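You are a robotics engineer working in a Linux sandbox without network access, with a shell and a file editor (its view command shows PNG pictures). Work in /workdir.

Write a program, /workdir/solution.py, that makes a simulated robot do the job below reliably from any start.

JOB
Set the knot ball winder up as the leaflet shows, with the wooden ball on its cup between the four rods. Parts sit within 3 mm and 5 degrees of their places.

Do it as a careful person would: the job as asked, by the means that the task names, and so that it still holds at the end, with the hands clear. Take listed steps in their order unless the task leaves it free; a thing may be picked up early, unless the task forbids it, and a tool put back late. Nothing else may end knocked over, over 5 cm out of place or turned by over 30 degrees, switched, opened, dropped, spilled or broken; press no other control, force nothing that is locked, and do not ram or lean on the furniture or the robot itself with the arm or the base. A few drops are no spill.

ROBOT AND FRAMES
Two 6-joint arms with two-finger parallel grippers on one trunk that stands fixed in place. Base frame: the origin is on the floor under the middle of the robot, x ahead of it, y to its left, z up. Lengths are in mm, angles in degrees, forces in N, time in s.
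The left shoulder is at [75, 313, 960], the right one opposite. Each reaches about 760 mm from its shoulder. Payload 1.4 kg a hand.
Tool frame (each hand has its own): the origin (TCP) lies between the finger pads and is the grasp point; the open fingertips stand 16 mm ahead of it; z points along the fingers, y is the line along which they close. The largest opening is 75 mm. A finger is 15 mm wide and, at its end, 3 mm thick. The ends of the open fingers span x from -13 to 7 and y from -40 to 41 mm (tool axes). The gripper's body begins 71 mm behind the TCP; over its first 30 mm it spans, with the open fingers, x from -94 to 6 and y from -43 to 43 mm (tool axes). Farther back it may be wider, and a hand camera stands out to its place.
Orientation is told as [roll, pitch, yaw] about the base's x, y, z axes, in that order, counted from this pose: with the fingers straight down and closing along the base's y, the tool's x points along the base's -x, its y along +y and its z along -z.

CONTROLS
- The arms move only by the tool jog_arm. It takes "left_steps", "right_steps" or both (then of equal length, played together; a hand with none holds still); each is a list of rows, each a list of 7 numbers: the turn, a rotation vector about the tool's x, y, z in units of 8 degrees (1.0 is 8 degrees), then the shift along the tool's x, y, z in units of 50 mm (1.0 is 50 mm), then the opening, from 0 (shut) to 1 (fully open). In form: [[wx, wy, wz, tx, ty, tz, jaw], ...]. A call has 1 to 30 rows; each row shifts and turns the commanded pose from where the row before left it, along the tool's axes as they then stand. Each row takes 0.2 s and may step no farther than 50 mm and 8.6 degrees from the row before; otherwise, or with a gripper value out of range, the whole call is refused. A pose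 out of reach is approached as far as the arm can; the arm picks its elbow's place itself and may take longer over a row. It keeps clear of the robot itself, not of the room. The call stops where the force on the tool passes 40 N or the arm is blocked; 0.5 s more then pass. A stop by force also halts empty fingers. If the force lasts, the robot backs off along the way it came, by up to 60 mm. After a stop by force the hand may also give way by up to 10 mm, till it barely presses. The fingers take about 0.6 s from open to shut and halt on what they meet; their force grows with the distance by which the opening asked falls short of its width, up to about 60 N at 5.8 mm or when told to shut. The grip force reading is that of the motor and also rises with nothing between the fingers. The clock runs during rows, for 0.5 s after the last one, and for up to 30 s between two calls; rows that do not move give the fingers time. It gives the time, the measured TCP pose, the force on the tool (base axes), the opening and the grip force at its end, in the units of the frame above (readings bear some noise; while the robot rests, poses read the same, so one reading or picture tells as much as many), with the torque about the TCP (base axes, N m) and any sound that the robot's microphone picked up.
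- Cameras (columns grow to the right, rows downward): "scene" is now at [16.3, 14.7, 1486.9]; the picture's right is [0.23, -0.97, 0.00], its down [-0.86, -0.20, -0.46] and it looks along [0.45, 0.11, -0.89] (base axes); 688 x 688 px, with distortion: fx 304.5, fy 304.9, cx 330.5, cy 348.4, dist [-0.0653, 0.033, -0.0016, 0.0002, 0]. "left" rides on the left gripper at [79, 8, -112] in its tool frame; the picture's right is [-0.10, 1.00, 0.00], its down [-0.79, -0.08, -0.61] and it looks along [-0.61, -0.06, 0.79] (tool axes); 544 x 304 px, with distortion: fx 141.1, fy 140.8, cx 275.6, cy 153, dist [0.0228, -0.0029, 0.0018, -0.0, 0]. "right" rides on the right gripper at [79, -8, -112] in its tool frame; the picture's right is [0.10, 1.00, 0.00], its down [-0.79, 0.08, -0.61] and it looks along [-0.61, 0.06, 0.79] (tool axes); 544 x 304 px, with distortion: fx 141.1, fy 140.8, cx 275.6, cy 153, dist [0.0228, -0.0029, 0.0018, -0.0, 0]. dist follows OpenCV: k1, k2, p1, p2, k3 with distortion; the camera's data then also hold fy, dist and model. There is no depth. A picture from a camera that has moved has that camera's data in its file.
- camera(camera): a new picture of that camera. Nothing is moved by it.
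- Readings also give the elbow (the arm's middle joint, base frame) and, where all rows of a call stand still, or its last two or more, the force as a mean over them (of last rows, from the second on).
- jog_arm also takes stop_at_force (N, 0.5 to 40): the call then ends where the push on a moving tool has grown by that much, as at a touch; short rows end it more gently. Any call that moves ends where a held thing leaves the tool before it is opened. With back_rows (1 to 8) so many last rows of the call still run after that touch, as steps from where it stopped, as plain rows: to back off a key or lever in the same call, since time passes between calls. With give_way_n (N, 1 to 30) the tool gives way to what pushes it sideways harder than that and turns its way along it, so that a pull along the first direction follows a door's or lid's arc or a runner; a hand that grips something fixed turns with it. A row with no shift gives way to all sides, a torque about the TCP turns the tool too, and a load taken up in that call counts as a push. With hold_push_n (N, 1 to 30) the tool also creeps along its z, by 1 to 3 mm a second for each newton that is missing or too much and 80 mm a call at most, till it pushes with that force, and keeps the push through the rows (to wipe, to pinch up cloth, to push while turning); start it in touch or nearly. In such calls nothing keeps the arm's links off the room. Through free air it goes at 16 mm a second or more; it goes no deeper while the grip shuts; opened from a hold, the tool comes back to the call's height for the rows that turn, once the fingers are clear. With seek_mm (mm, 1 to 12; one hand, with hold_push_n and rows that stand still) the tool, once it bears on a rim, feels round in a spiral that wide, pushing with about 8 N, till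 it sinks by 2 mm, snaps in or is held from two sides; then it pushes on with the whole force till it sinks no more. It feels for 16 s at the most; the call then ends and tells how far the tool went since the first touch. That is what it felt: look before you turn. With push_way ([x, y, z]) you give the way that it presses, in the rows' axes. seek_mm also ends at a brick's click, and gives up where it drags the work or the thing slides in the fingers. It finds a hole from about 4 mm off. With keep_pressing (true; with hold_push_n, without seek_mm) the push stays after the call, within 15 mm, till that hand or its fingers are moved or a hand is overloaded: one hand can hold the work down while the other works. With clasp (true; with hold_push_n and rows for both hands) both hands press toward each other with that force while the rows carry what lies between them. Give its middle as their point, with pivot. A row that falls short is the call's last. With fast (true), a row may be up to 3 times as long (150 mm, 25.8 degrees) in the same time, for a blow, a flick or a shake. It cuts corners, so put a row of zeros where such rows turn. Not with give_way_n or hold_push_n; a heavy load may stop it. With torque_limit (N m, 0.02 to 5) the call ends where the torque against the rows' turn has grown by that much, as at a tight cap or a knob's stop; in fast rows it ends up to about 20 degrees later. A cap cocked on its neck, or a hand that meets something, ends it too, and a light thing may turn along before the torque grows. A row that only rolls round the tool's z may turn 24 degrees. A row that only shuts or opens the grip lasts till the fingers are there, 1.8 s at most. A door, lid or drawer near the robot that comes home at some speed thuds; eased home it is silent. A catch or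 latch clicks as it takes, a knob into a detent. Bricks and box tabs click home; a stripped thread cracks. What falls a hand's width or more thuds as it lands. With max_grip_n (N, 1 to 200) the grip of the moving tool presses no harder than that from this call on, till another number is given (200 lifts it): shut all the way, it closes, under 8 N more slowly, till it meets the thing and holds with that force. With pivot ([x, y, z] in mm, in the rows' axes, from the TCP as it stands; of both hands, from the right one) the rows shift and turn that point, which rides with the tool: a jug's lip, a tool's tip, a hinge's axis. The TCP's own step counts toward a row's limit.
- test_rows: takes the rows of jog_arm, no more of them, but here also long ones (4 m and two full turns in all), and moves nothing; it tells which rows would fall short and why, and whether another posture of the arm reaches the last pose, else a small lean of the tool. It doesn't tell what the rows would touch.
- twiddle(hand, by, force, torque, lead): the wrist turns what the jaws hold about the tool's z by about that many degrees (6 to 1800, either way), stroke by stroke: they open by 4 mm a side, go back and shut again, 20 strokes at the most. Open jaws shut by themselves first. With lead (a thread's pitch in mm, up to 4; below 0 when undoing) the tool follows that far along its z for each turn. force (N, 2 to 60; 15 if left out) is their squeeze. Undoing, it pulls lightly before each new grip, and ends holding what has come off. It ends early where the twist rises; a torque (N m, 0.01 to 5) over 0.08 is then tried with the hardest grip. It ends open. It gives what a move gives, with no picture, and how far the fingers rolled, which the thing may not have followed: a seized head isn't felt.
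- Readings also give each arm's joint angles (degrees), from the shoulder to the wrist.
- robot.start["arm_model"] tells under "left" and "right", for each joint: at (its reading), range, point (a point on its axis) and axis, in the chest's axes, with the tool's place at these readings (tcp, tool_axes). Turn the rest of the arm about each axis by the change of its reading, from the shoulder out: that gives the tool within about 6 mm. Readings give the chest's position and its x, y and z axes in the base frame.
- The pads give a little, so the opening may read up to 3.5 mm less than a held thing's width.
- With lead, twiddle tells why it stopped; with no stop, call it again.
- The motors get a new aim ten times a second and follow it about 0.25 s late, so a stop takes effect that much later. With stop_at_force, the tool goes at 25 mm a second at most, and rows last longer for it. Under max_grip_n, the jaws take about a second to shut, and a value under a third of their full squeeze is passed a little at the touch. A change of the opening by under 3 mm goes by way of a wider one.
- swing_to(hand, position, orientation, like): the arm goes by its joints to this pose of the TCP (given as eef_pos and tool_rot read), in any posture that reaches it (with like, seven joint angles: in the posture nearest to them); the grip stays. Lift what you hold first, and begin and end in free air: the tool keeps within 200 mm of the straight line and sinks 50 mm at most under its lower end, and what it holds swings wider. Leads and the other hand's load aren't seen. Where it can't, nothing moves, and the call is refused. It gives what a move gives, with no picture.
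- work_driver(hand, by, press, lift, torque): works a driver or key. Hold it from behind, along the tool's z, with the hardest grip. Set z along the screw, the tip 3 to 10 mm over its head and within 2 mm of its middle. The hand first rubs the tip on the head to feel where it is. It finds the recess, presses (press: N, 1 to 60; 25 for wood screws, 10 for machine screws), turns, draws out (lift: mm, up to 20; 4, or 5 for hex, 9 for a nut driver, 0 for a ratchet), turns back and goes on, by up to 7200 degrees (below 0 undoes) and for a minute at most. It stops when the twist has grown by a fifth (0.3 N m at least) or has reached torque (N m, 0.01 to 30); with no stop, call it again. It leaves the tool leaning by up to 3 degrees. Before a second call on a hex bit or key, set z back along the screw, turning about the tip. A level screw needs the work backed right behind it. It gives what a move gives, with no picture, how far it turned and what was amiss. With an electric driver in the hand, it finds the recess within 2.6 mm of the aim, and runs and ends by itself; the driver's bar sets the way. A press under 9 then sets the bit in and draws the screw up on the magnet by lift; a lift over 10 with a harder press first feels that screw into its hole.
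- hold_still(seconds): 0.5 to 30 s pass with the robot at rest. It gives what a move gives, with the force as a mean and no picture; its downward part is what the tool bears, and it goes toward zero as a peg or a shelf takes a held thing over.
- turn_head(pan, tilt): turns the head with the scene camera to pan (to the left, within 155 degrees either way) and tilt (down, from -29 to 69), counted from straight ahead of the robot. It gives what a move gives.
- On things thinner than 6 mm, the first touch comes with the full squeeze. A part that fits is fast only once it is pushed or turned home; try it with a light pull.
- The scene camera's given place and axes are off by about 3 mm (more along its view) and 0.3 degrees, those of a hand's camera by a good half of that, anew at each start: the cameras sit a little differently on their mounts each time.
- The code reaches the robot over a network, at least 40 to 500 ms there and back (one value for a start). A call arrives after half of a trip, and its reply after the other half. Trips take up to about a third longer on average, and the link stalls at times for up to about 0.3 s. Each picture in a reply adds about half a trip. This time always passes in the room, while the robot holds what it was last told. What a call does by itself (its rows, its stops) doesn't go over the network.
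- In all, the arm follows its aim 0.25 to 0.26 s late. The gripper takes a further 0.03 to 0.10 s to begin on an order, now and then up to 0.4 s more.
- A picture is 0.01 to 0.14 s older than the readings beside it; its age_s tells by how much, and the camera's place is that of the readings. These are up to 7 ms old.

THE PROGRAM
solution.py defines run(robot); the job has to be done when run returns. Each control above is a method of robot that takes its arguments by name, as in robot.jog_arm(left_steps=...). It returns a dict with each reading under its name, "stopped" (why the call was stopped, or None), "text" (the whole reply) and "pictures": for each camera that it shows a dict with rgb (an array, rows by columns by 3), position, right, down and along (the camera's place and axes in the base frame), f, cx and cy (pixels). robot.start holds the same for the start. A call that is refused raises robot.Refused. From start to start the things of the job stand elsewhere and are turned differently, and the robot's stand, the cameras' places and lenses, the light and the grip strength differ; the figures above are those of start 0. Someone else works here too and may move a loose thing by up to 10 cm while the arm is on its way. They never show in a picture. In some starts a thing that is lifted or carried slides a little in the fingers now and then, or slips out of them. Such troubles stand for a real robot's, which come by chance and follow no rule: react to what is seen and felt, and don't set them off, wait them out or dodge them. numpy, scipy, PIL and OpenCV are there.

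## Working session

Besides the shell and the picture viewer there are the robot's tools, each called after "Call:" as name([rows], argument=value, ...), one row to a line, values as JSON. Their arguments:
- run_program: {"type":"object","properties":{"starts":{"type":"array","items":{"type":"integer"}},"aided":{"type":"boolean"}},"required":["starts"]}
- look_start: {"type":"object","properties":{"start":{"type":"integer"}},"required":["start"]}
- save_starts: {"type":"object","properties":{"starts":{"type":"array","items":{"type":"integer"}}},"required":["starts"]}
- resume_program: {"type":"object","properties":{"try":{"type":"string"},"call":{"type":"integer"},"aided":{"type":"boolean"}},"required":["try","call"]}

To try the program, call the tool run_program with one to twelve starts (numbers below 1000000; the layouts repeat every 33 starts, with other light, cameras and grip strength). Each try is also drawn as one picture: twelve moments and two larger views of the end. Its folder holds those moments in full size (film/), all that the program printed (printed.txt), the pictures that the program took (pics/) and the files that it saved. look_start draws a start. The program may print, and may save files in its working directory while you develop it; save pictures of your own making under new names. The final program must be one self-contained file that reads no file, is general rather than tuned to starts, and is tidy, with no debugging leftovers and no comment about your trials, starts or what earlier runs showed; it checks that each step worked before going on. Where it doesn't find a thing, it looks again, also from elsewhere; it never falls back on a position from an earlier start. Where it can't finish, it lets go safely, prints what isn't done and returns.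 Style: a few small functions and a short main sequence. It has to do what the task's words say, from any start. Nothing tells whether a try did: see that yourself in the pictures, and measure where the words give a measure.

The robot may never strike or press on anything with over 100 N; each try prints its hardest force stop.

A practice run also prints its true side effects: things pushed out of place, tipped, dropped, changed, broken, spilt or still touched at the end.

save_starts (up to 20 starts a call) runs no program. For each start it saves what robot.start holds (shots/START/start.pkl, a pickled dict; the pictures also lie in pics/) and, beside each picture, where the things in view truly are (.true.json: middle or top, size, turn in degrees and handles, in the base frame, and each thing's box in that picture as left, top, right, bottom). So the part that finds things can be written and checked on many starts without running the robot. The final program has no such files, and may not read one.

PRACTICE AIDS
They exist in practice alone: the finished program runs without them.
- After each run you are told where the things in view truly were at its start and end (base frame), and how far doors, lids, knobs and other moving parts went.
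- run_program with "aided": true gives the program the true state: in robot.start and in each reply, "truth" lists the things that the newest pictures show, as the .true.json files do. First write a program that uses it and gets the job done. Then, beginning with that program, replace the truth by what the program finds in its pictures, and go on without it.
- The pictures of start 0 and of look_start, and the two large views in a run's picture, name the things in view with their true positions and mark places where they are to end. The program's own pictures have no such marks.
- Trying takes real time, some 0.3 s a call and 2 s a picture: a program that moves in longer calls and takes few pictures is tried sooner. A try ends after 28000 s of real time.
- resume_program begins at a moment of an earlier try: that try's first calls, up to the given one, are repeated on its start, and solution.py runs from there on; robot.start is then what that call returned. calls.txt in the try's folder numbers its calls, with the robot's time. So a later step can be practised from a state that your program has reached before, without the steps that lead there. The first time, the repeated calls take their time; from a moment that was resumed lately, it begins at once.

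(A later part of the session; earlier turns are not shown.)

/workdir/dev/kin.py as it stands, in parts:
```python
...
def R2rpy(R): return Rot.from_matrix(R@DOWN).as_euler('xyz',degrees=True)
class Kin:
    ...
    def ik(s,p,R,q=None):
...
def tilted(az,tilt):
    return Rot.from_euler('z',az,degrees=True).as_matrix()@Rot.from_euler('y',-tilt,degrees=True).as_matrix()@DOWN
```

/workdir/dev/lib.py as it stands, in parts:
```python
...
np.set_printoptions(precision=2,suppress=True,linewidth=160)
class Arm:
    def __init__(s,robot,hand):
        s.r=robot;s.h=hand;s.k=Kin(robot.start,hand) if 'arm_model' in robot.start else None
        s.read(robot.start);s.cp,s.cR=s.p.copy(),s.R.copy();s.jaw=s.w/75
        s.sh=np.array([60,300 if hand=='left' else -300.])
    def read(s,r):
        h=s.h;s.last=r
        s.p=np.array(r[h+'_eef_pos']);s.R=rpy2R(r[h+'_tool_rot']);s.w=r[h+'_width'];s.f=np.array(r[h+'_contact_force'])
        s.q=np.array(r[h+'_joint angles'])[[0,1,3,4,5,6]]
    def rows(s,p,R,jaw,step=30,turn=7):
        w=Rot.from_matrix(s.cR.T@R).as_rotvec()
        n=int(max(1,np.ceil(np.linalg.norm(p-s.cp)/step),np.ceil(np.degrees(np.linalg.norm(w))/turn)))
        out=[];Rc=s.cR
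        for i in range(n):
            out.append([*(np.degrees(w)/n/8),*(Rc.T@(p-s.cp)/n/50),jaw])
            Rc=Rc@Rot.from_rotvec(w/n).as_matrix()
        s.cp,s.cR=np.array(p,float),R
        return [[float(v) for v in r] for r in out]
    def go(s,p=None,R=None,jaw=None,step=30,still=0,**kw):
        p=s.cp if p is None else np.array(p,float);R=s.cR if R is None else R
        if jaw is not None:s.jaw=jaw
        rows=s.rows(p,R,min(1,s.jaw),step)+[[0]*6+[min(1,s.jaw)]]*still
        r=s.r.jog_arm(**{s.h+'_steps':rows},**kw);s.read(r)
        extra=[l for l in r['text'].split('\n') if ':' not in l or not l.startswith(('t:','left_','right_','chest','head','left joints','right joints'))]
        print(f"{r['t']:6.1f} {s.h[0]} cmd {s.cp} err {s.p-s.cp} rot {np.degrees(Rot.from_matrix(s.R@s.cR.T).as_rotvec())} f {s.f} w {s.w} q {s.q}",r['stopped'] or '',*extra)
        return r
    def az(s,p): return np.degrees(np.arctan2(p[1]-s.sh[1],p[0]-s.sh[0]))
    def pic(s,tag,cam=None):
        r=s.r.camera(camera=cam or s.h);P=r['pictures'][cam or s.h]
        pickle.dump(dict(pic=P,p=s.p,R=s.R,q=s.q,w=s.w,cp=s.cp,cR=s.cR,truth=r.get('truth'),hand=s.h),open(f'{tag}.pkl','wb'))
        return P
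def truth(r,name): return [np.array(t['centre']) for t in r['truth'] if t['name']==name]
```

```bash
cd /workdir; cut -c1-230 runs/005_start7/printed.txt | head -46
```

```text
   1.6 r cmd [ 220. -300. 1080.] err [ 52.3  92.9 -44.3] rot [ 1.1  -1.5   0.01] f [2.2 1.6 0.7] w 74.9 q [19.6 -0.3 92.  86.5 89.5 19.6]  right hand out of reach, approached as far as the arm can: row 5 (row 5: joint 4 at its end
   3.2 l cmd [ 220.  300. 1080.] err [ 10.9  98.5 -48.4] rot [ 0.3 -0.5  0.1] f [2.  1.1 0.6] w 74.9 q [-24.6  -7.2  99.5  87.2  90.  -24.5]  left hand out of reach, approached as far as the arm can: row 5 (row 5: joint 4 at its e
   8.0 r cmd [405.  15. 915.] err [ 44.4  83.  -22.7] rot [ 2.21 -1.25 -1.97] f [-5.2 -5.9 -0.4] w 74.9 q [45.6 66.8 21.5 69.3 91.2  5.1]  right hand out of reach, approached as far as the arm can: row 14 (row 14: the arm can't ta
   9.4 r cmd [405.  15. 825.] err [ 43.6  87.2 -22.6] rot [ 2.32 -0.23 -1.59] f [6.5 6.7 4.6] w 74.9 q [45.7 65.5 44.5 48.2 90.4  5.1] 
  10.4 r cmd [405.5  15.  825. ] err [ 41.2  85.5 -28.3] rot [ 1.79  0.24 -1.54] f [8.  7.4 3.6] w 74.9 q [45.7 65.9 44.9 48.1 90.4  5.1] 
  11.2 r cmd [406.  15. 825.] err [ 40.1  84.1 -28.8] rot [ 1.72  0.31 -1.64] f [-1.2 -0.5  1.3] w 74.9 q [45.7 65.6 45.7 47.8 90.3  5.1] 
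  12.1 r cmd [406.5  15.  825. ] err [ 39.5  84.1 -28.7] rot [ 1.72  0.31 -1.54] f [ 0.4 -0.5  2. ] w 74.9 q [45.7 65.5 45.8 47.7 90.3  5. ] 
  12.9 r cmd [407.  15. 825.] err [ 39.   84.1 -28.6] rot [ 1.72  0.31 -1.54] f [-0.1 -0.4  1.1] w 74.9 q [45.7 65.5 45.8 47.7 90.3  5. ] 
  13.7 r cmd [407.5  15.  825. ] err [ 38.5  84.1 -28.5] rot [ 1.72  0.31 -1.54] f [-0.8 -0.6  1.7] w 74.9 q [45.7 65.5 45.8 47.7 90.4  5. ] 
  14.5 r cmd [408.  15. 825.] err [ 37.5  83.4 -27.7] rot [ 1.52  0.4  -1.48] f [-5.  -4.7  0.3] w 74.9 q [45.7 65.4 45.8 48.1 90.4  4.9] 
  15.3 r cmd [408.5  15.  825. ] err [ 38.3  84.2 -26.3] rot [ 1.72  0.18 -1.47] f [-5.7 -5.4 -0.4] w 74.9 q [45.6 65.4 45.4 48.1 90.4  4.9] 
  16.2 r cmd [409.  15. 825.] err [ 37.9  84.2 -26.2] rot [ 1.72  0.18 -1.47] f [-5.2 -5.   0.6] w 74.9 q [45.6 65.4 45.4 48.1 90.4  4.9] 
  17.1 r cmd [409.5  15.  825. ] err [ 38.4  85.3 -25.4] rot [ 1.91 -0.05 -1.47] f [ 1.1 -0.6 -0.8] w 74.9 q [45.6 65.7 44.8 48.2 90.4  4.8] 
  17.9 r cmd [410.  15. 825.] err [ 38.2  85.  -25.6] rot [ 1.85  0.03 -1.47] f [-2.5 -2.3  1.3] w 74.9 q [45.6 65.8 44.7 48.3 90.4  4.8] 
  18.7 r cmd [410.   15.5 825. ] err [ 38.2  84.5 -25.7] rot [ 1.85  0.03 -1.47] f [-2.8 -4.3  0.8] w 74.9 q [45.6 65.8 44.7 48.3 90.4  4.8] 
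  19.6 r cmd [410.  16. 825.] err [ 38.2  84.  -25.7] rot [ 1.85  0.03 -1.47] f [-3.8 -3.5  1.3] w 74.9 q [45.6 65.8 44.7 48.3 90.4  4.8] 
  20.4 r cmd [410.   16.5 825. ] err [ 38.3  83.9 -25.8] rot [ 1.84 -0.11 -1.5 ] f [-5.9 -5.1  0.3] w 74.9 q [45.6 65.9 44.5 48.3 90.5  4.8] 
  21.2 r cmd [410.  17. 825.] err [ 38.8  83.9 -25.9] rot [ 1.84 -0.11 -1.5 ] f [-6.  -4.7  0.2] w 74.9 q [45.6 66.  44.2 48.5 90.5  4.8] 
  22.0 r cmd [410.   17.5 825. ] err [ 39.1  83.7 -25.8] rot [ 1.78 -0.03 -1.5 ] f [-5.6 -5.2  0.9] w 74.9 q [45.6 66.3 43.7 48.7 90.5  4.8] 
  22.9 r cmd [410.  18. 825.] err [ 39.1  83.3 -25.7] rot [ 1.64 -0.02 -1.44] f [-7.2 -7.4 -0.4] w 74.9 q [45.7 66.5 43.2 49.2 90.5  4.8] 
  23.7 r cmd [410.   18.5 825. ] err [ 39.1  82.9 -25.5] rot [ 1.71 -0.09 -1.44] f [-5.4 -5.2  1. ] w 74.9 q [45.7 66.5 43.2 49.1 90.5  4.9] 
  24.5 r cmd [410.  19. 825.] err [ 39.3  82.9 -25.3] rot [ 1.64 -0.02 -1.44] f [-5.  -5.8  0.1] w 74.9 q [45.7 66.8 42.5 49.5 90.6  4.9] 
  25.3 r cmd [410.   19.5 825. ] err [ 39.3  82.5 -25.3] rot [ 1.64 -0.02 -1.44] f [-5.6 -6.2  0.5] w 74.9 q [45.7 66.8 42.5 49.5 90.6  4.9] 
  26.1 r cmd [410.  20. 825.] err [ 39.4  82.3 -25.2] rot [ 1.57 -0.08 -1.48] f [-5.1 -4.6  0.1] w 74.9 q [45.8 67.  42.1 49.8 90.6  4.9] 
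  27.0 r cmd [410.  19. 825.] err [ 39.6  83.2 -25.3] rot [ 1.57 -0.08 -1.48] f [-4.9 -4.9  1.2] w 74.9 q [45.7 67.  42.1 49.8 90.6  4.8] 
  27.8 r cmd [410.  18. 825.] err [ 39.8  84.3 -25. ] rot [ 1.57 -0.08 -1.48] f [0.8 0.8 2.3] w 74.9 q [45.7 67.1 41.9 49.9 90.6  4.9] 
  28.6 r cmd [410.  17. 825.] err [ 40.7  85.8 -25.3] rot [ 1.77 -0.17 -1.44] f [3.5 3.7 2.2] w 74.9 q [45.7 67.1 41.9 49.6 90.6  4.8] 
  29.5 r cmd [410.  16. 825.] err [ 41.5  87.  -25.4] rot [ 1.97 -0.4  -1.54] f [4.9 4.8 3.1] w 74.9 q [45.6 66.9 42.4 49.  90.6  4.8] 
  30.3 r cmd [410.  15. 825.] err [ 41.6  87.6 -25.4] rot [ 2.04 -0.47 -1.53] f [4.6 4.1 2.4] w 74.9 q [45.6 66.6 43.  48.6 90.6  4.8] 
  31.1 r cmd [410.  14. 825.] err [ 42.   88.3 -25.7] rot [ 2.1  -0.55 -1.53] f [4.5 4.6 3.2] w 74.9 q [45.6 66.6 43.2 48.4 90.6  4.8] 
  31.9 r cmd [410.  14. 824.] err [ 42.4  88.5 -24.9] rot [ 2.17 -0.62 -1.53] f [4.2 4.3 2.4] w 74.9 q [45.5 66.6 43.3 48.3 90.6  4.8] 
  32.8 r cmd [410.  14. 823.] err [ 42.   88.1 -24.2] rot [ 2.23 -0.7  -1.53] f [0.9 0.7 2.3] w 74.9 q [45.6 66.2 44.1 47.7 90.6  4.8] 
  33.6 r cmd [410.  14. 822.] err [ 42.4  88.8 -22.8] rot [ 2.36 -0.85 -1.53] f [7.7 8.1 3.2] w 74.9 q [45.6 66.1 44.1 47.5 90.6  4.8] 
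  34.4 r cmd [410.  14. 821.] err [ 42.6  88.7 -22.4] rot [ 2.36 -0.85 -1.63] f [3.8 4.  3.2] w 74.9 q [45.5 66.2 44.1 47.4 90.6  4.8] 
  35.2 r cmd [410.  14. 820.] err [ 42.6  88.6 -21.5] rot [ 2.36 -0.85 -1.63] f [2.2 1.6 3. ] w 74.9 q [45.5 66.2 44.2 47.4 90.6  4.8] 
  36.0 r cmd [410.  14. 819.] err [ 43.   88.9 -20.7] rot [ 2.5  -0.86 -1.59] f [3.8 4.1 2.9] w 74.9 q [45.5 66.2 44.2 47.2 90.6  4.8] 
  37.3 r cmd [465.  45. 800.] err [ 8.3 77.3 27.8] rot [ 15.34 -14.19  -0.92] f [-4.3 -4.3  8.1] w 74.9 q [45.3 76.  18.8 59.3 89.8  3.9]  right hand out of reach, approached as far as the arm can: row 1 (row 1: the arm can't take
  38.9 r cmd [405.  15. 865.] err [-21.2  42.8 -40.9] rot [ 7.58 -7.31 -1.15] f [7.  7.4 0.6] w 74.9 q [47.6 48.4 70.9 45.2 91.   6.3] 
  41.5 r cmd [ 408. -258.  853.] err [-20.5  53.5 -76.8] rot [ 8.06 -8.38 -0.62] f [ 3.1  1.2 -1.1] w 74.9 q [ 12.7  24.2 126.7   9.4  86.5  14.7] 
  43.1 r cmd [ 478. -258.  778.] err [29.6 68.8 -3.5] rot [  9.88 -17.45  -0.91] f [-8.3  0.1 23.7] w 74.9 q [ 11.3  39.3 103.8   8.   86.4  14. ] 
  44.7 r cmd [ 453. -258.  778.] err [65.  72.5  2.4] rot [ 10.67 -12.52   0.85] f [-1.7 -0.4 -0.3] w 74.9 q [ 13.1  35.2 122.7 -26.5  91.3  15.2] stopped in row 4 (right hand): the force on the tool passed its limit at 40 N (the 
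  46.5 r cmd [ 408. -258.  903.] err [ 35.4  50.2 -25.5] rot [ 10.42 -10.08   0.53] f [ 0.2  0.2 -2.4] w 74.9 q [ 10.3  13.1 117.4  17.9  85.7  12.9]  stops so far: 1, the hardest at 40 N
  48.3 r cmd [ 500. -130.  900.] err [28.2 44.  23.6] rot [ 11.06 -10.2    0.31] f [-5.7 -2.8  0. ] w 74.9 q [ 23.   23.8 100.2   7.3  86.9   6.3]  stops so far: 1, the hardest at 40 N
  51.7 r cmd [ 220. -300. 1080.] err [ 13.4  18.7 -67.6] rot [ 10.34 -11.2    0.72] f [ 1.2  0.7 -0.2] w 74.9 q [ -3.5 -21.3 114.   76.7  79.   -3.2]  stops so far: 1, the hardest at 40 N
  53.7 l cmd [353. 224. 961.] err [ 11.5 100.6 -43.2] rot [ 1.02 -0.78  0.25] f [-1.   0.4  1.2] w 74.9 q [ -3.2   8.3 109.   52.3  87.9 -17.5]  stops so far: 1, the hardest at 40 N
  55.3 l cmd [353. 224. 821.] err [ 14.8 101.  -42.4] rot [ 0.99 -0.88  0.06] f [0.4 0.9 2.5] w 74.9 q [ -3.3  24.1 124.6  20.9  87.9 -17.7]  stops so far: 1, the hardest at 40 N
```

```bash
cd /workdir; python3 - <<'E'
import re
s=open('dev/lib.py').read()
s=s.replace("""            Rc=Rc@Rot.from_rotvec(w/n).as_matrix()
""","""            Rc=Rc@Rot.from_rotvec(w/n).as_matrix()
            q,e=s.k.ik(s.cp+(p-s.cp)*(i+1)/n,Rc,q)
            if e>1 or q[2]<15 or abs(q[3])>86.5: raise RuntimeError(f'out of reach {p} {i}/{n} {q} {e}')
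""").replace("out=[];Rc=s.cR","out=[];Rc=s.cR;q=s.q")
s=s.replace("""        return r
    def az""","""        if r['stopped'] or 'out of reach' in r['text']: s.cp,s.cR=s.p.copy(),s.R.copy()
        LOG.append(dict(h=s.h,t=r['t'],cp=s.cp,cR=s.cR,p=s.p,R=s.R,q=s.q,f=s.f,w=s.w))
        return r
    def swing(s,p,R):
        r=s.r.swing_to(hand=s.h,position=[float(v) for v in p],orientation=[float(v) for v in R2rpy(R)]);s.read(r);s.cp,s.cR=np.array(p,float),R
        print(f"{r['t']:6.1f} {s.h[0]} swing {s.cp} err {s.p-s.cp} rot {np.degrees(Rot.from_matrix(s.R@s.cR.T).as_rotvec())} f {s.f} w {s.w} q {s.q}",r['stopped'] or '')
    def park(s): s.swing([250,s.sh[1],1040],tilted(0,30))
    def az""")
s=s.replace("class Arm:","LOG=[]\nclass Arm:")
open('dev/lib.py','w').write(s)
E
cat > solution.py <<'E'
import sys; sys.path.insert(0,'/workdir/dev')
from lib import *
def run(robot):
    L,Rr=Arm(robot,'left'),Arm(robot,'right')
    Rr.park();L.park()
    robot.turn_head(pan=0,tilt=52); L.pic('scene0','scene')
    S=robot.start
    base=np.array([405,15,765.])
    keep=truth(S,'keeper plate')[0];post=truth(S,'cup post')[0];ball=truth(S,'wooden ball')[0];rods=np.mean(truth(S,'winding rod'),0)
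    a=Rr
    Ro=tilted(a.az(base),20)
    a.go(base+[0,0,150],Ro); a.pic('base150')
    a.go(base+[0,0,60]); a.pic('base60')
    a.go(base+[35,35,35],tilted(a.az(base),20)); a.pic('base_close')
    a.go(base+[0,0,100]);
    a.go(keep+[0,0,100],tilted(0,10)); a.pic('keep100')
    a.go(keep+[80,0,30],tilted(0,10)); a.pic('keep_close')
    a.go(keep+[80,0,60],tilted(0,10))
    a.go(keep+[55,0,60],tilted(0,35)); a.pic('keep_side')
    a.go(keep+[0,0,150],tilted(0,20))
    a.go([540,-110,900],tilted(20,35)); a.pic('leaf1')
    a.park()
    a=L
    a.go(post+[0,0,200],tilted(a.az(post),10))
    a.go(post+[0,0,60]); a.pic('post60')
    a.go(post+[0,0,50],tilted(a.az(post),35)); a.pic('post_close')
    a.go(post+[0,0,200],tilted(a.az(post),35))
    a.go(rods+[0,0,110],tilted(a.az(rods),35)); a.pic('rods1')
    a.go(rods+[50,-10,100],tilted(a.az(rods),30)); a.pic('rods2')
    a.go([540,40,930],tilted(-20,40)); a.pic('leaf2')
    a.park()
    pickle.dump(LOG,open('log.pkl','wb'))
E
cat > dev/show.py <<'E'
import sys,pickle,cv2,numpy as np
# show.py out scale cols crop(x0,y0,x1,y1|-) files...
out,sc,cols,crop=sys.argv[1],float(sys.argv[2]),int(sys.argv[3]),sys.argv[4]
T=[]
for f in sys.argv[5:]:
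    im=pickle.load(open(f,'rb'))['pic']['rgb'][...,::-1] if f.endswith('pkl') else cv2.imread(f)
    if crop!='-':
        x0,y0,x1,y1=map(int,crop.split(','));im=im[y0:y1,x0:x1]
    im=cv2.resize(np.ascontiguousarray(im),None,fx=sc,fy=sc,interpolation=cv2.INTER_CUBIC)
    cv2.putText(im,f.split('/')[-1][:-4],(5,18),0,.6,(0,255,0),2);T.append(im)
h=max(t.shape[0] for t in T);w=max(t.shape[1] for t in T)
T=[cv2.copyMakeBorder(t,0,h-t.shape[0],0,w-t.shape[1],0) for t in T]
while len(T)%cols:T.append(T[0]*0)
cv2.imwrite(out,np.vstack([np.hstack(T[i:i+cols]) for i in range(0,len(T),cols)]))
E
```

```text
(no output)
```

Call:
run_program(starts=[7], aided=true)

```text
start 7: the program ran to its end; ended at 37 s after 35 calls; force stops 0; side effects: none; picture: runs/006_start7/film.png
truly, at the start (base frame, mm): winding rod middle [528.0, 186.0, 805.0], turned -105.0 degrees; winding rod middle [516.0, 140.0, 805.0], turned -105.0 degrees; winding rod middle [482.0, 199.0, 805.0], turned -105.0 degrees; winding rod middle [470.0, 152.0, 805.0], turned -105.0 degrees; cup post middle [353.0, 224.0, 761.0], turned 121.0 degrees; wooden ball middle [499.0, -82.0, 759.0], turned 52.0 degrees; keeper plate middle [408.0, -258.0, 753.0], turned 62.0 degrees; cord end fuser plug middle [330.0, 603.0, 830.0], turned 180.0 degrees; ball rest middle [455.0, -135.0, 746.0], turned -90.0 degrees; cord end fuser cord middle [329.0, 691.0, 760.0]; rod block middle [476.0, 175.0, 751.0], turned -105.0 degrees; cord end fuser middle [250.0, 850.0, 813.0], turned 180.0 degrees; leaflet middle [699.0, -14.0, 873.0], turned -92.0 degrees; fuser power key middle [325.0, 880.0, 792.0], slid to -0.0 (shut 0.0, open 2.0)
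truly, at the end (base frame, mm): winding rod middle [528.0, 186.0, 805.0], turned -105.0 degrees; winding rod middle [516.0, 140.0, 805.0], turned -105.0 degrees; winding rod middle [482.0, 199.0, 805.0], turned -105.0 degrees; winding rod middle [470.0, 152.0, 805.0], turned -105.0 degrees; cup post middle [353.0, 224.0, 761.0], turned 121.0 degrees; wooden ball middle [499.0, -82.0, 759.0], turned 52.0 degrees; keeper plate middle [408.0, -258.0, 753.0], turned 62.0 degrees; rod block middle [476.0, 175.0, 751.0], turned -105.0 degrees; ball rest middle [455.0, -135.0, 746.0], turned -90.0 degrees
truly, parts that move: fuser power key slides from 0 (shut) to 2 (open) mm: -0 at the start, -0 to -0 on the way, -0 at the end
825.] err [ 3.3 -0.6  8.2] rot [ 0.19 -0.63 -0.7 ] f [1.7 0.5 1.9] w 74.9 q [42.2 39.9 84.4 35.  90.4  0.4] 
   9.9 r cmd [440.  50. 800.] err [ 5.  -1.7  6. ] rot [ 0.66 -1.15 -0.6 ] f [-5.6 -5.5 -0.2] w 74.9 q [42.2 53.2 67.3 38.3 90.4  0.3] 
  11.3 r cmd [405.  15. 865.] err [ 4.   1.5 -3.6] rot [-0.07 -0.34 -0.6 ] f [ 4.9  3.3 -1.1] w 74.9 q [42.3 38.8 79.6 41.4 90.4  0.4] 
  14.1 r cmd [ 408. -258.  853.] err [ 3.2  3.  -3.3] rot [ 0.49 -0.3   0.79] f [5.4 1.5 0.1] w 74.9 q [  6.8  23.7 105.3  40.7  90.6   6. ] 
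  15.7 r cmd [ 488. -258.  783.] err [-0.2  3.9  3.6] rot [ 0.49 -0.6  -0.01] f [-7.  -0.7  1.1] w 74.9 q [ 5.8 44.6 86.7 38.  90.6  5.7] 
  16.7 r cmd [ 488. -258.  813.] err [ -5.4   3.  -13.3] rot [0.3  1.5  0.05] f [ 2.3  0.9 -2.5] w 74.9 q [ 5.7 44.1 84.4 43.  90.6  5.7] 
  18.2 r cmd [ 463. -258.  813.] err [-0.8 -0.6 -5.6] rot [ 0.09  1.1  -0.24] f [ 5.3 -0.3 -2.1] w 74.9 q [  6.8  22.9 123.8  -0.4  93.9   5.9] 
  19.8 r cmd [ 408. -258.  903.] err [-1.  -3.6 -8. ] rot [-0.47  0.6  -0.17] f [-0.5 -0.6 -2.2] w 74.9 q [  6.8  11.6 111.2  38.   92.8   6.4] 
  21.8 r cmd [ 540. -110.  900.] err [-2.7 -4.5  3.1] rot [-0.19  0.04 -1.01] f [-5.6 -2.7  0.3] w 74.9 q [21.6 33.2 83.3 28.6 91.7  2.1] 
  23.6 r swing [ 250. -300. 1040.] err [2.3 0.1 1.3] rot [-0.26 -0.2  -0.15] f [2.2 0.5 3.6] w 74.9 q [  0.3 -33.5 116.1  67.2  90.4   0.2] 
  25.4 l cmd [353. 224. 961.] err [-1.9  2.7  0.5] rot [ 0.09 -0.44  0.58] f [-3.7  1.  -2. ] w 74.9 q [ 14.2   6.1 101.5  62.   90.2   0.3] 
  27.1 l cmd [353. 224. 821.] err [2.  1.3 5.2] rot [ 0.02 -0.73  0.48] f [0.3 0.2 1.9] w 74.9 q [ 14.3  16.5 121.7  31.   90.3   0.3] 
  28.7 l cmd [353. 224. 811.] err [-1.   1.4 -2.6] rot [0.41 0.93 0.65] f [ 2.5 -0.9  0.4] w 74.9 q [ 14.5   4.  148.9  -7.   90.5   0.4] 
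  30.5 l cmd [353. 224. 961.] err [-1.3  2.6 -6.3] rot [0.38 0.83 0.75] f [-1.2 -0.7 -3.2] w 74.9 q [ 14.3 -14.7 126.9  33.7  90.4   0.3] 
  32.3 l cmd [499.   169.25 915.  ] err [-4.6   4.35  0.  ] rot [0.19 0.36 0.54] f [-2.6  2.  -0.5] w 74.9 q [ 16.3  19.9 100.   25.4  90.3   0.2] 
  33.5 l cmd [549.   159.25 905.  ] err [-1.1  -0.35  3.7 ] rot [-0.23 -0.77  0.29] f [-8.2  2.  -1.9] w 74.9 q [16.1 35.4 76.9 36.8 89.9 -0.2] 
  35.3 l cmd [540.  40. 930.] err [-4.9  2.5 -1.7] rot [ 0.24  0.87 -0.46] f [-5.   3.3 -1.4] w 74.9 q [29.6 35.7 75.2 30.4 95.8  7.2] 
  37.1 l swing [ 250.  300. 1040.] err [2.6 0.5 1.5] rot [ 0.52 -0.5   0.5 ] f [ 1.2 -0.3  3. ] w 74.9 q [  0.5 -33.7 116.2  67.   90.9   0.6]
```

```bash
cd /workdir/runs/006_start7; python3 ../../dev/show.py /tmp/a.png 2.6 2 140,0,420,230 base60.pkl base_close.pkl keep_close.pkl keep_side.pkl;  python3 ../../dev/show.py /tmp/b.png 2.6 2 140,0,420,230 post60.pkl post_close.pkl rods1.pkl rods2.pkl; python3 -c "
import cv2,pickle
a=[cv2.resize(pickle.load(open(f,'rb'))['pic']['rgb'][::-1,::-1,::-1].copy(),None,fx=2.5,fy=2.5,interpolation=2) for f in ('leaf1.pkl','leaf2.pkl')]
import numpy as np
cv2.imwrite('/tmp/c.png',np.vstack(a))"
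```

```text
(no output)
```

View /tmp/a.png

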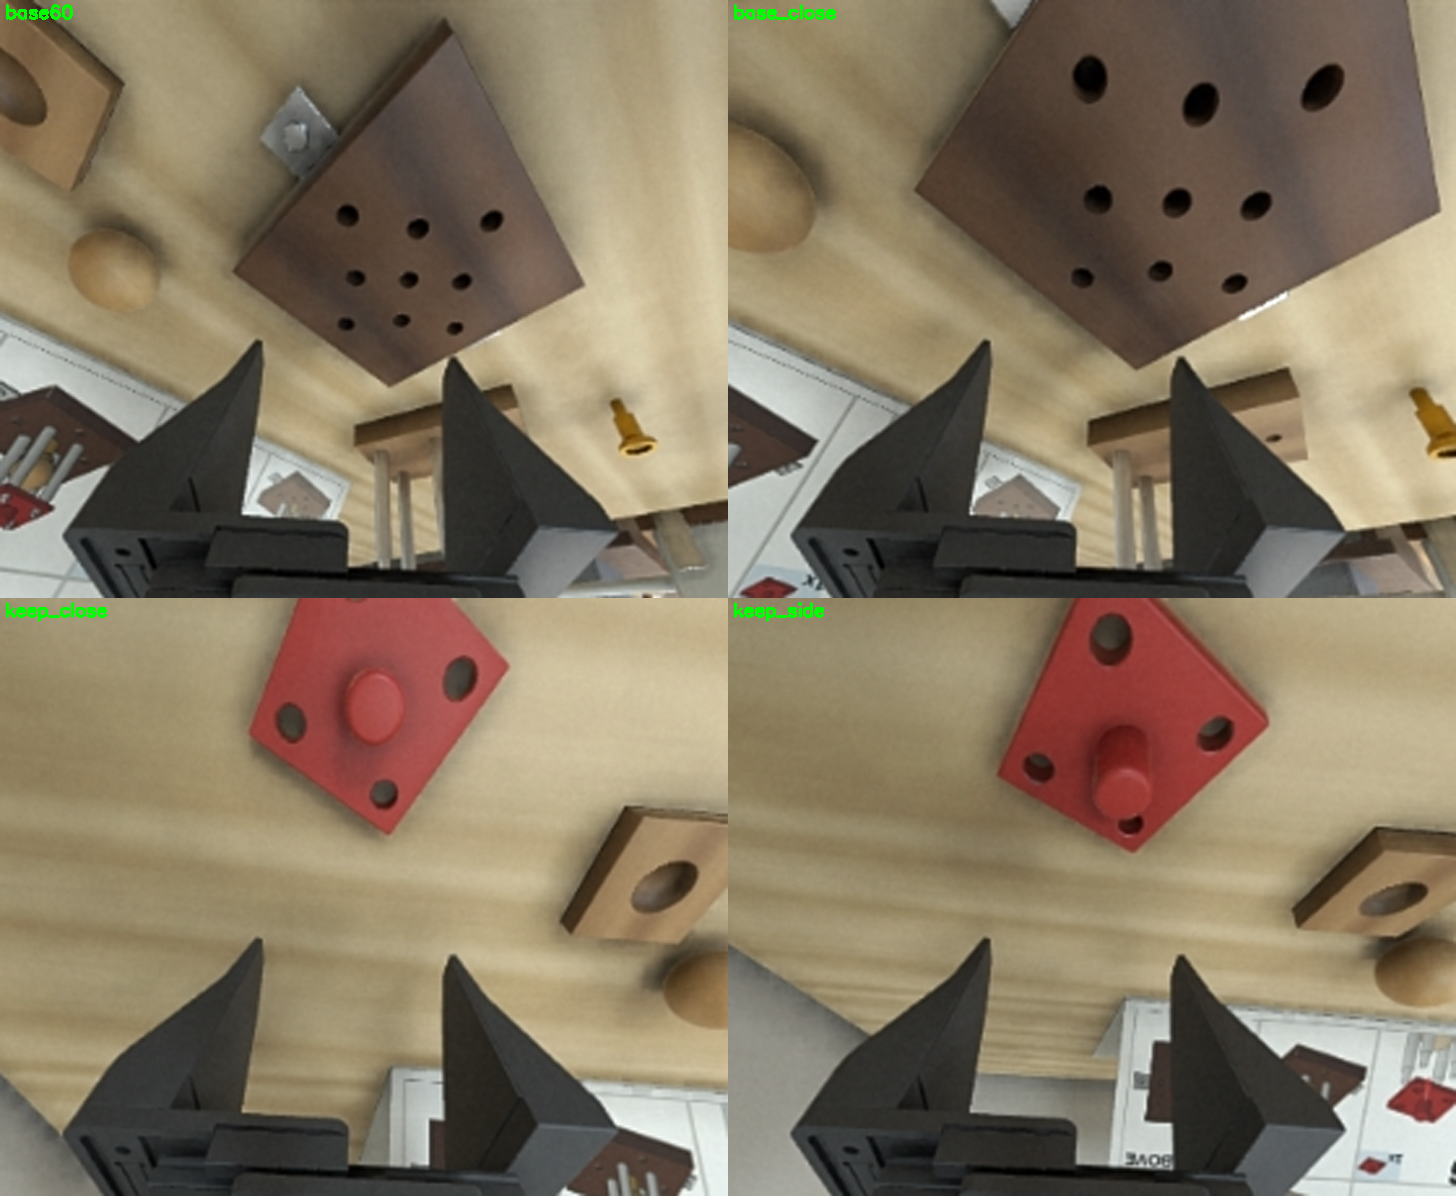

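View /tmp/b.png

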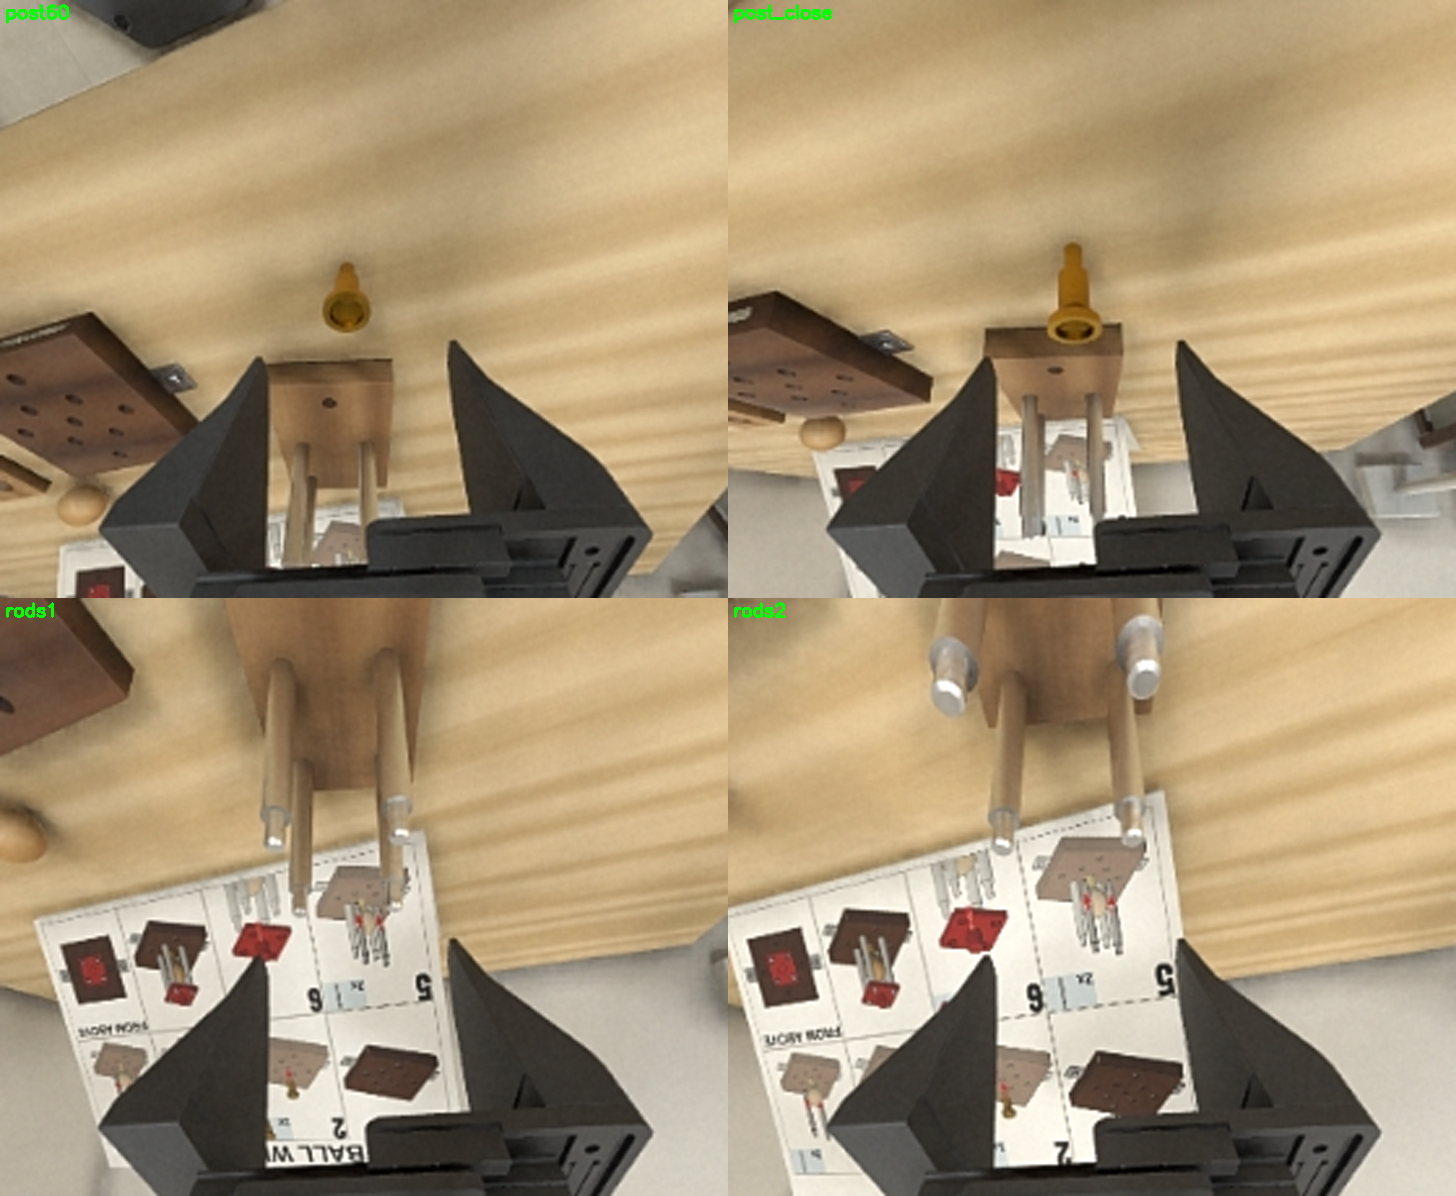

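View /tmp/c.png

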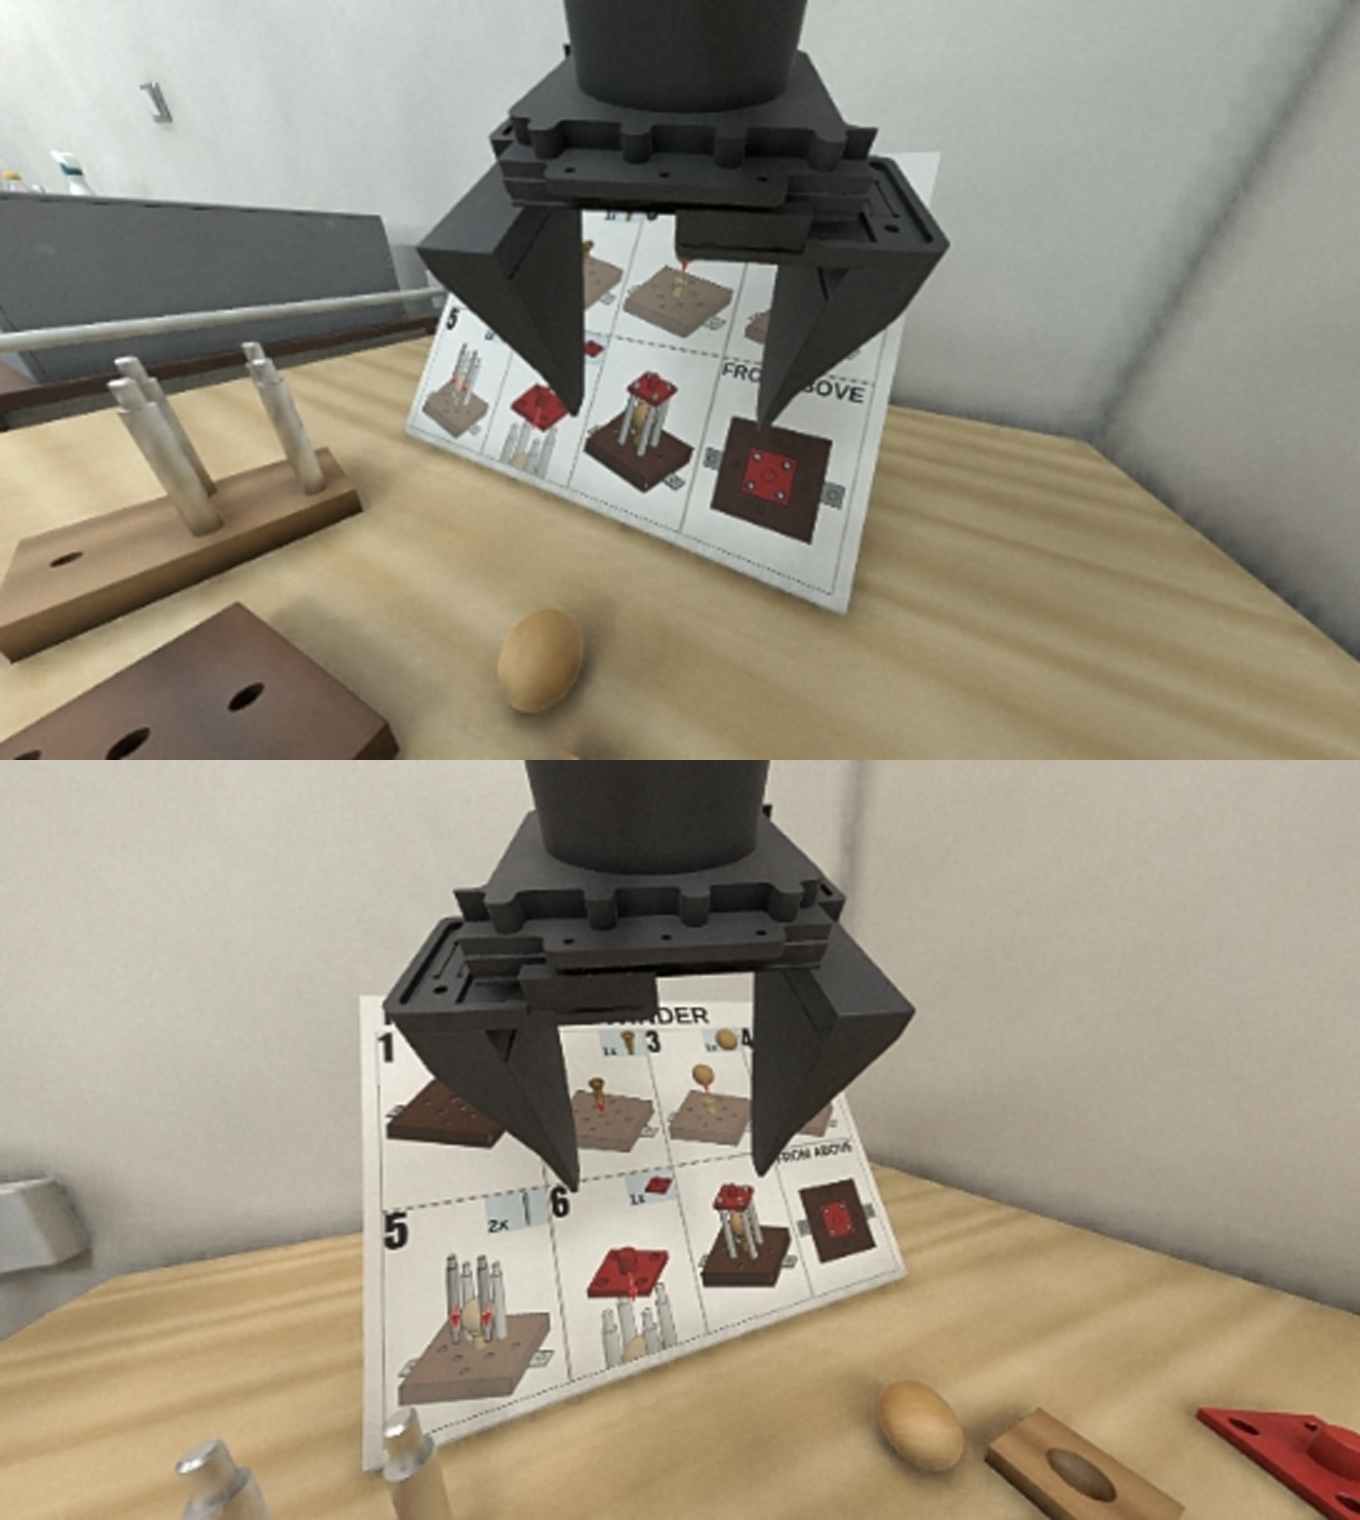

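```bash
cd /workdir; cat > solution.py <<'E'
import sys; sys.path.insert(0,'/workdir/dev')
from lib import *
def run(robot):
    L,Rr=Arm(robot,'left'),Arm(robot,'right')
    import io,contextlib
    with contextlib.redirect_stdout(io.StringIO()):
        Rr.park();L.park()
    robot.turn_head(pan=0,tilt=58); L.pic('scene0','scene')
    L.pic('left0');Rr.pic('right0')
E
cat > dev/vis.py <<'E'
import numpy as np, cv2, pickle
from scipy.spatial.transform import Rotation as Rot
np.set_printoptions(precision=2,suppress=True,linewidth=170)
class Cam:
    def __init__(s,P):
        s.rgb=P['rgb'];s.K=np.array([[P['f'],0,P['cx']],[0,P.get('fy',P['f']),P['cy']],[0,0,1.]]);s.d=np.array(P.get('dist',np.zeros(5)),float)
        s.R=Rot.from_matrix(np.array([P['right'],P['down'],P['along']]).T).as_matrix();s.p=np.array(P['position'],float)
    def pix(s,c):
        x,y=c[...,0]/c[...,2],c[...,1]/c[...,2];r=x*x+y*y;k1,k2,p1,p2,k3=s.d
        g=1+r*(k1+r*(k2+r*k3))
        return np.stack([s.K[0,0]*(x*g+2*p1*x*y+p2*(r+2*x*x))+s.K[0,2],s.K[1,1]*(y*g+p1*(r+2*y*y)+2*p2*x*y)+s.K[1,2]],-1)
    def proj(s,X): return s.pix((np.asarray(X,float)-s.p)@s.R)
    def norm(s,uv):
        n=cv2.undistortPointsIter(np.asarray(uv,float).reshape(-1,1,2),s.K,s.d,None,None,(3,30,1e-8)).reshape(-1,2)
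        return np.c_[n,np.ones(len(n))]
    def ray(s,uv): return s.norm(uv)@s.R.T
    def plane(s,uv,z):
        r=s.ray(uv);return s.p+r*((z-s.p[2])/r[:,2])[:,None]
    def top(s,z,x0,x1,y0,y1,res):
        X,Y=np.meshgrid(np.arange(x1,x0,-res),np.arange(y1,y0,-res),indexing='ij')
        uv=s.proj(np.stack([X,Y,X*0+z],-1)).astype(np.float32)
        return cv2.remap(s.rgb,uv[...,0],uv[...,1],cv2.INTER_CUBIC)
def load(f):
    d=pickle.load(open(f,'rb'));return Cam(d['pic']),d
E
python3 - <<'E'
import sys;sys.path.insert(0,'dev')
from vis import *
from scipy.optimize import least_squares
for name,corn,holes in (('base60',[(452,35),(584,285),(388,387),(233,272)],[(347,215),(418,228),(491,220),(355,278),(409,280),(461,282),(346,324),(401,320),(455,328)]),):
    c,d=load(f'runs/006_start7/{name}.pkl')
    f=lambda a:(np.array(a,float)+.5)/2.6-.5+[140,0]
    H=cv2.getPerspectiveTransform(c.norm(f(corn))[:,:2].astype('f4'),np.array([[-1,-1],[-1,1],[1,1],[1,-1]],'f4')*60)
    print(cv2.perspectiveTransform(c.norm(f(holes))[None,:,:2],H)[0])
    s,_=load('runs/006_start7/scene0.pkl')
    t=s.top(762,300,520,-95,125,.25);cv2.imwrite('/tmp/a.png',t[...,::-1])
E
```

```text
[[  0.04 -42.55]
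 [-18.47 -17.72]
 [-42.67   0.12]
 [ 18.48 -17.61]
 [ -0.16   1.  ]
 [-17.99  18.93]
 [ 42.27   0.83]
 [ 18.09  18.79]
 [ -0.34  43.27]]
```

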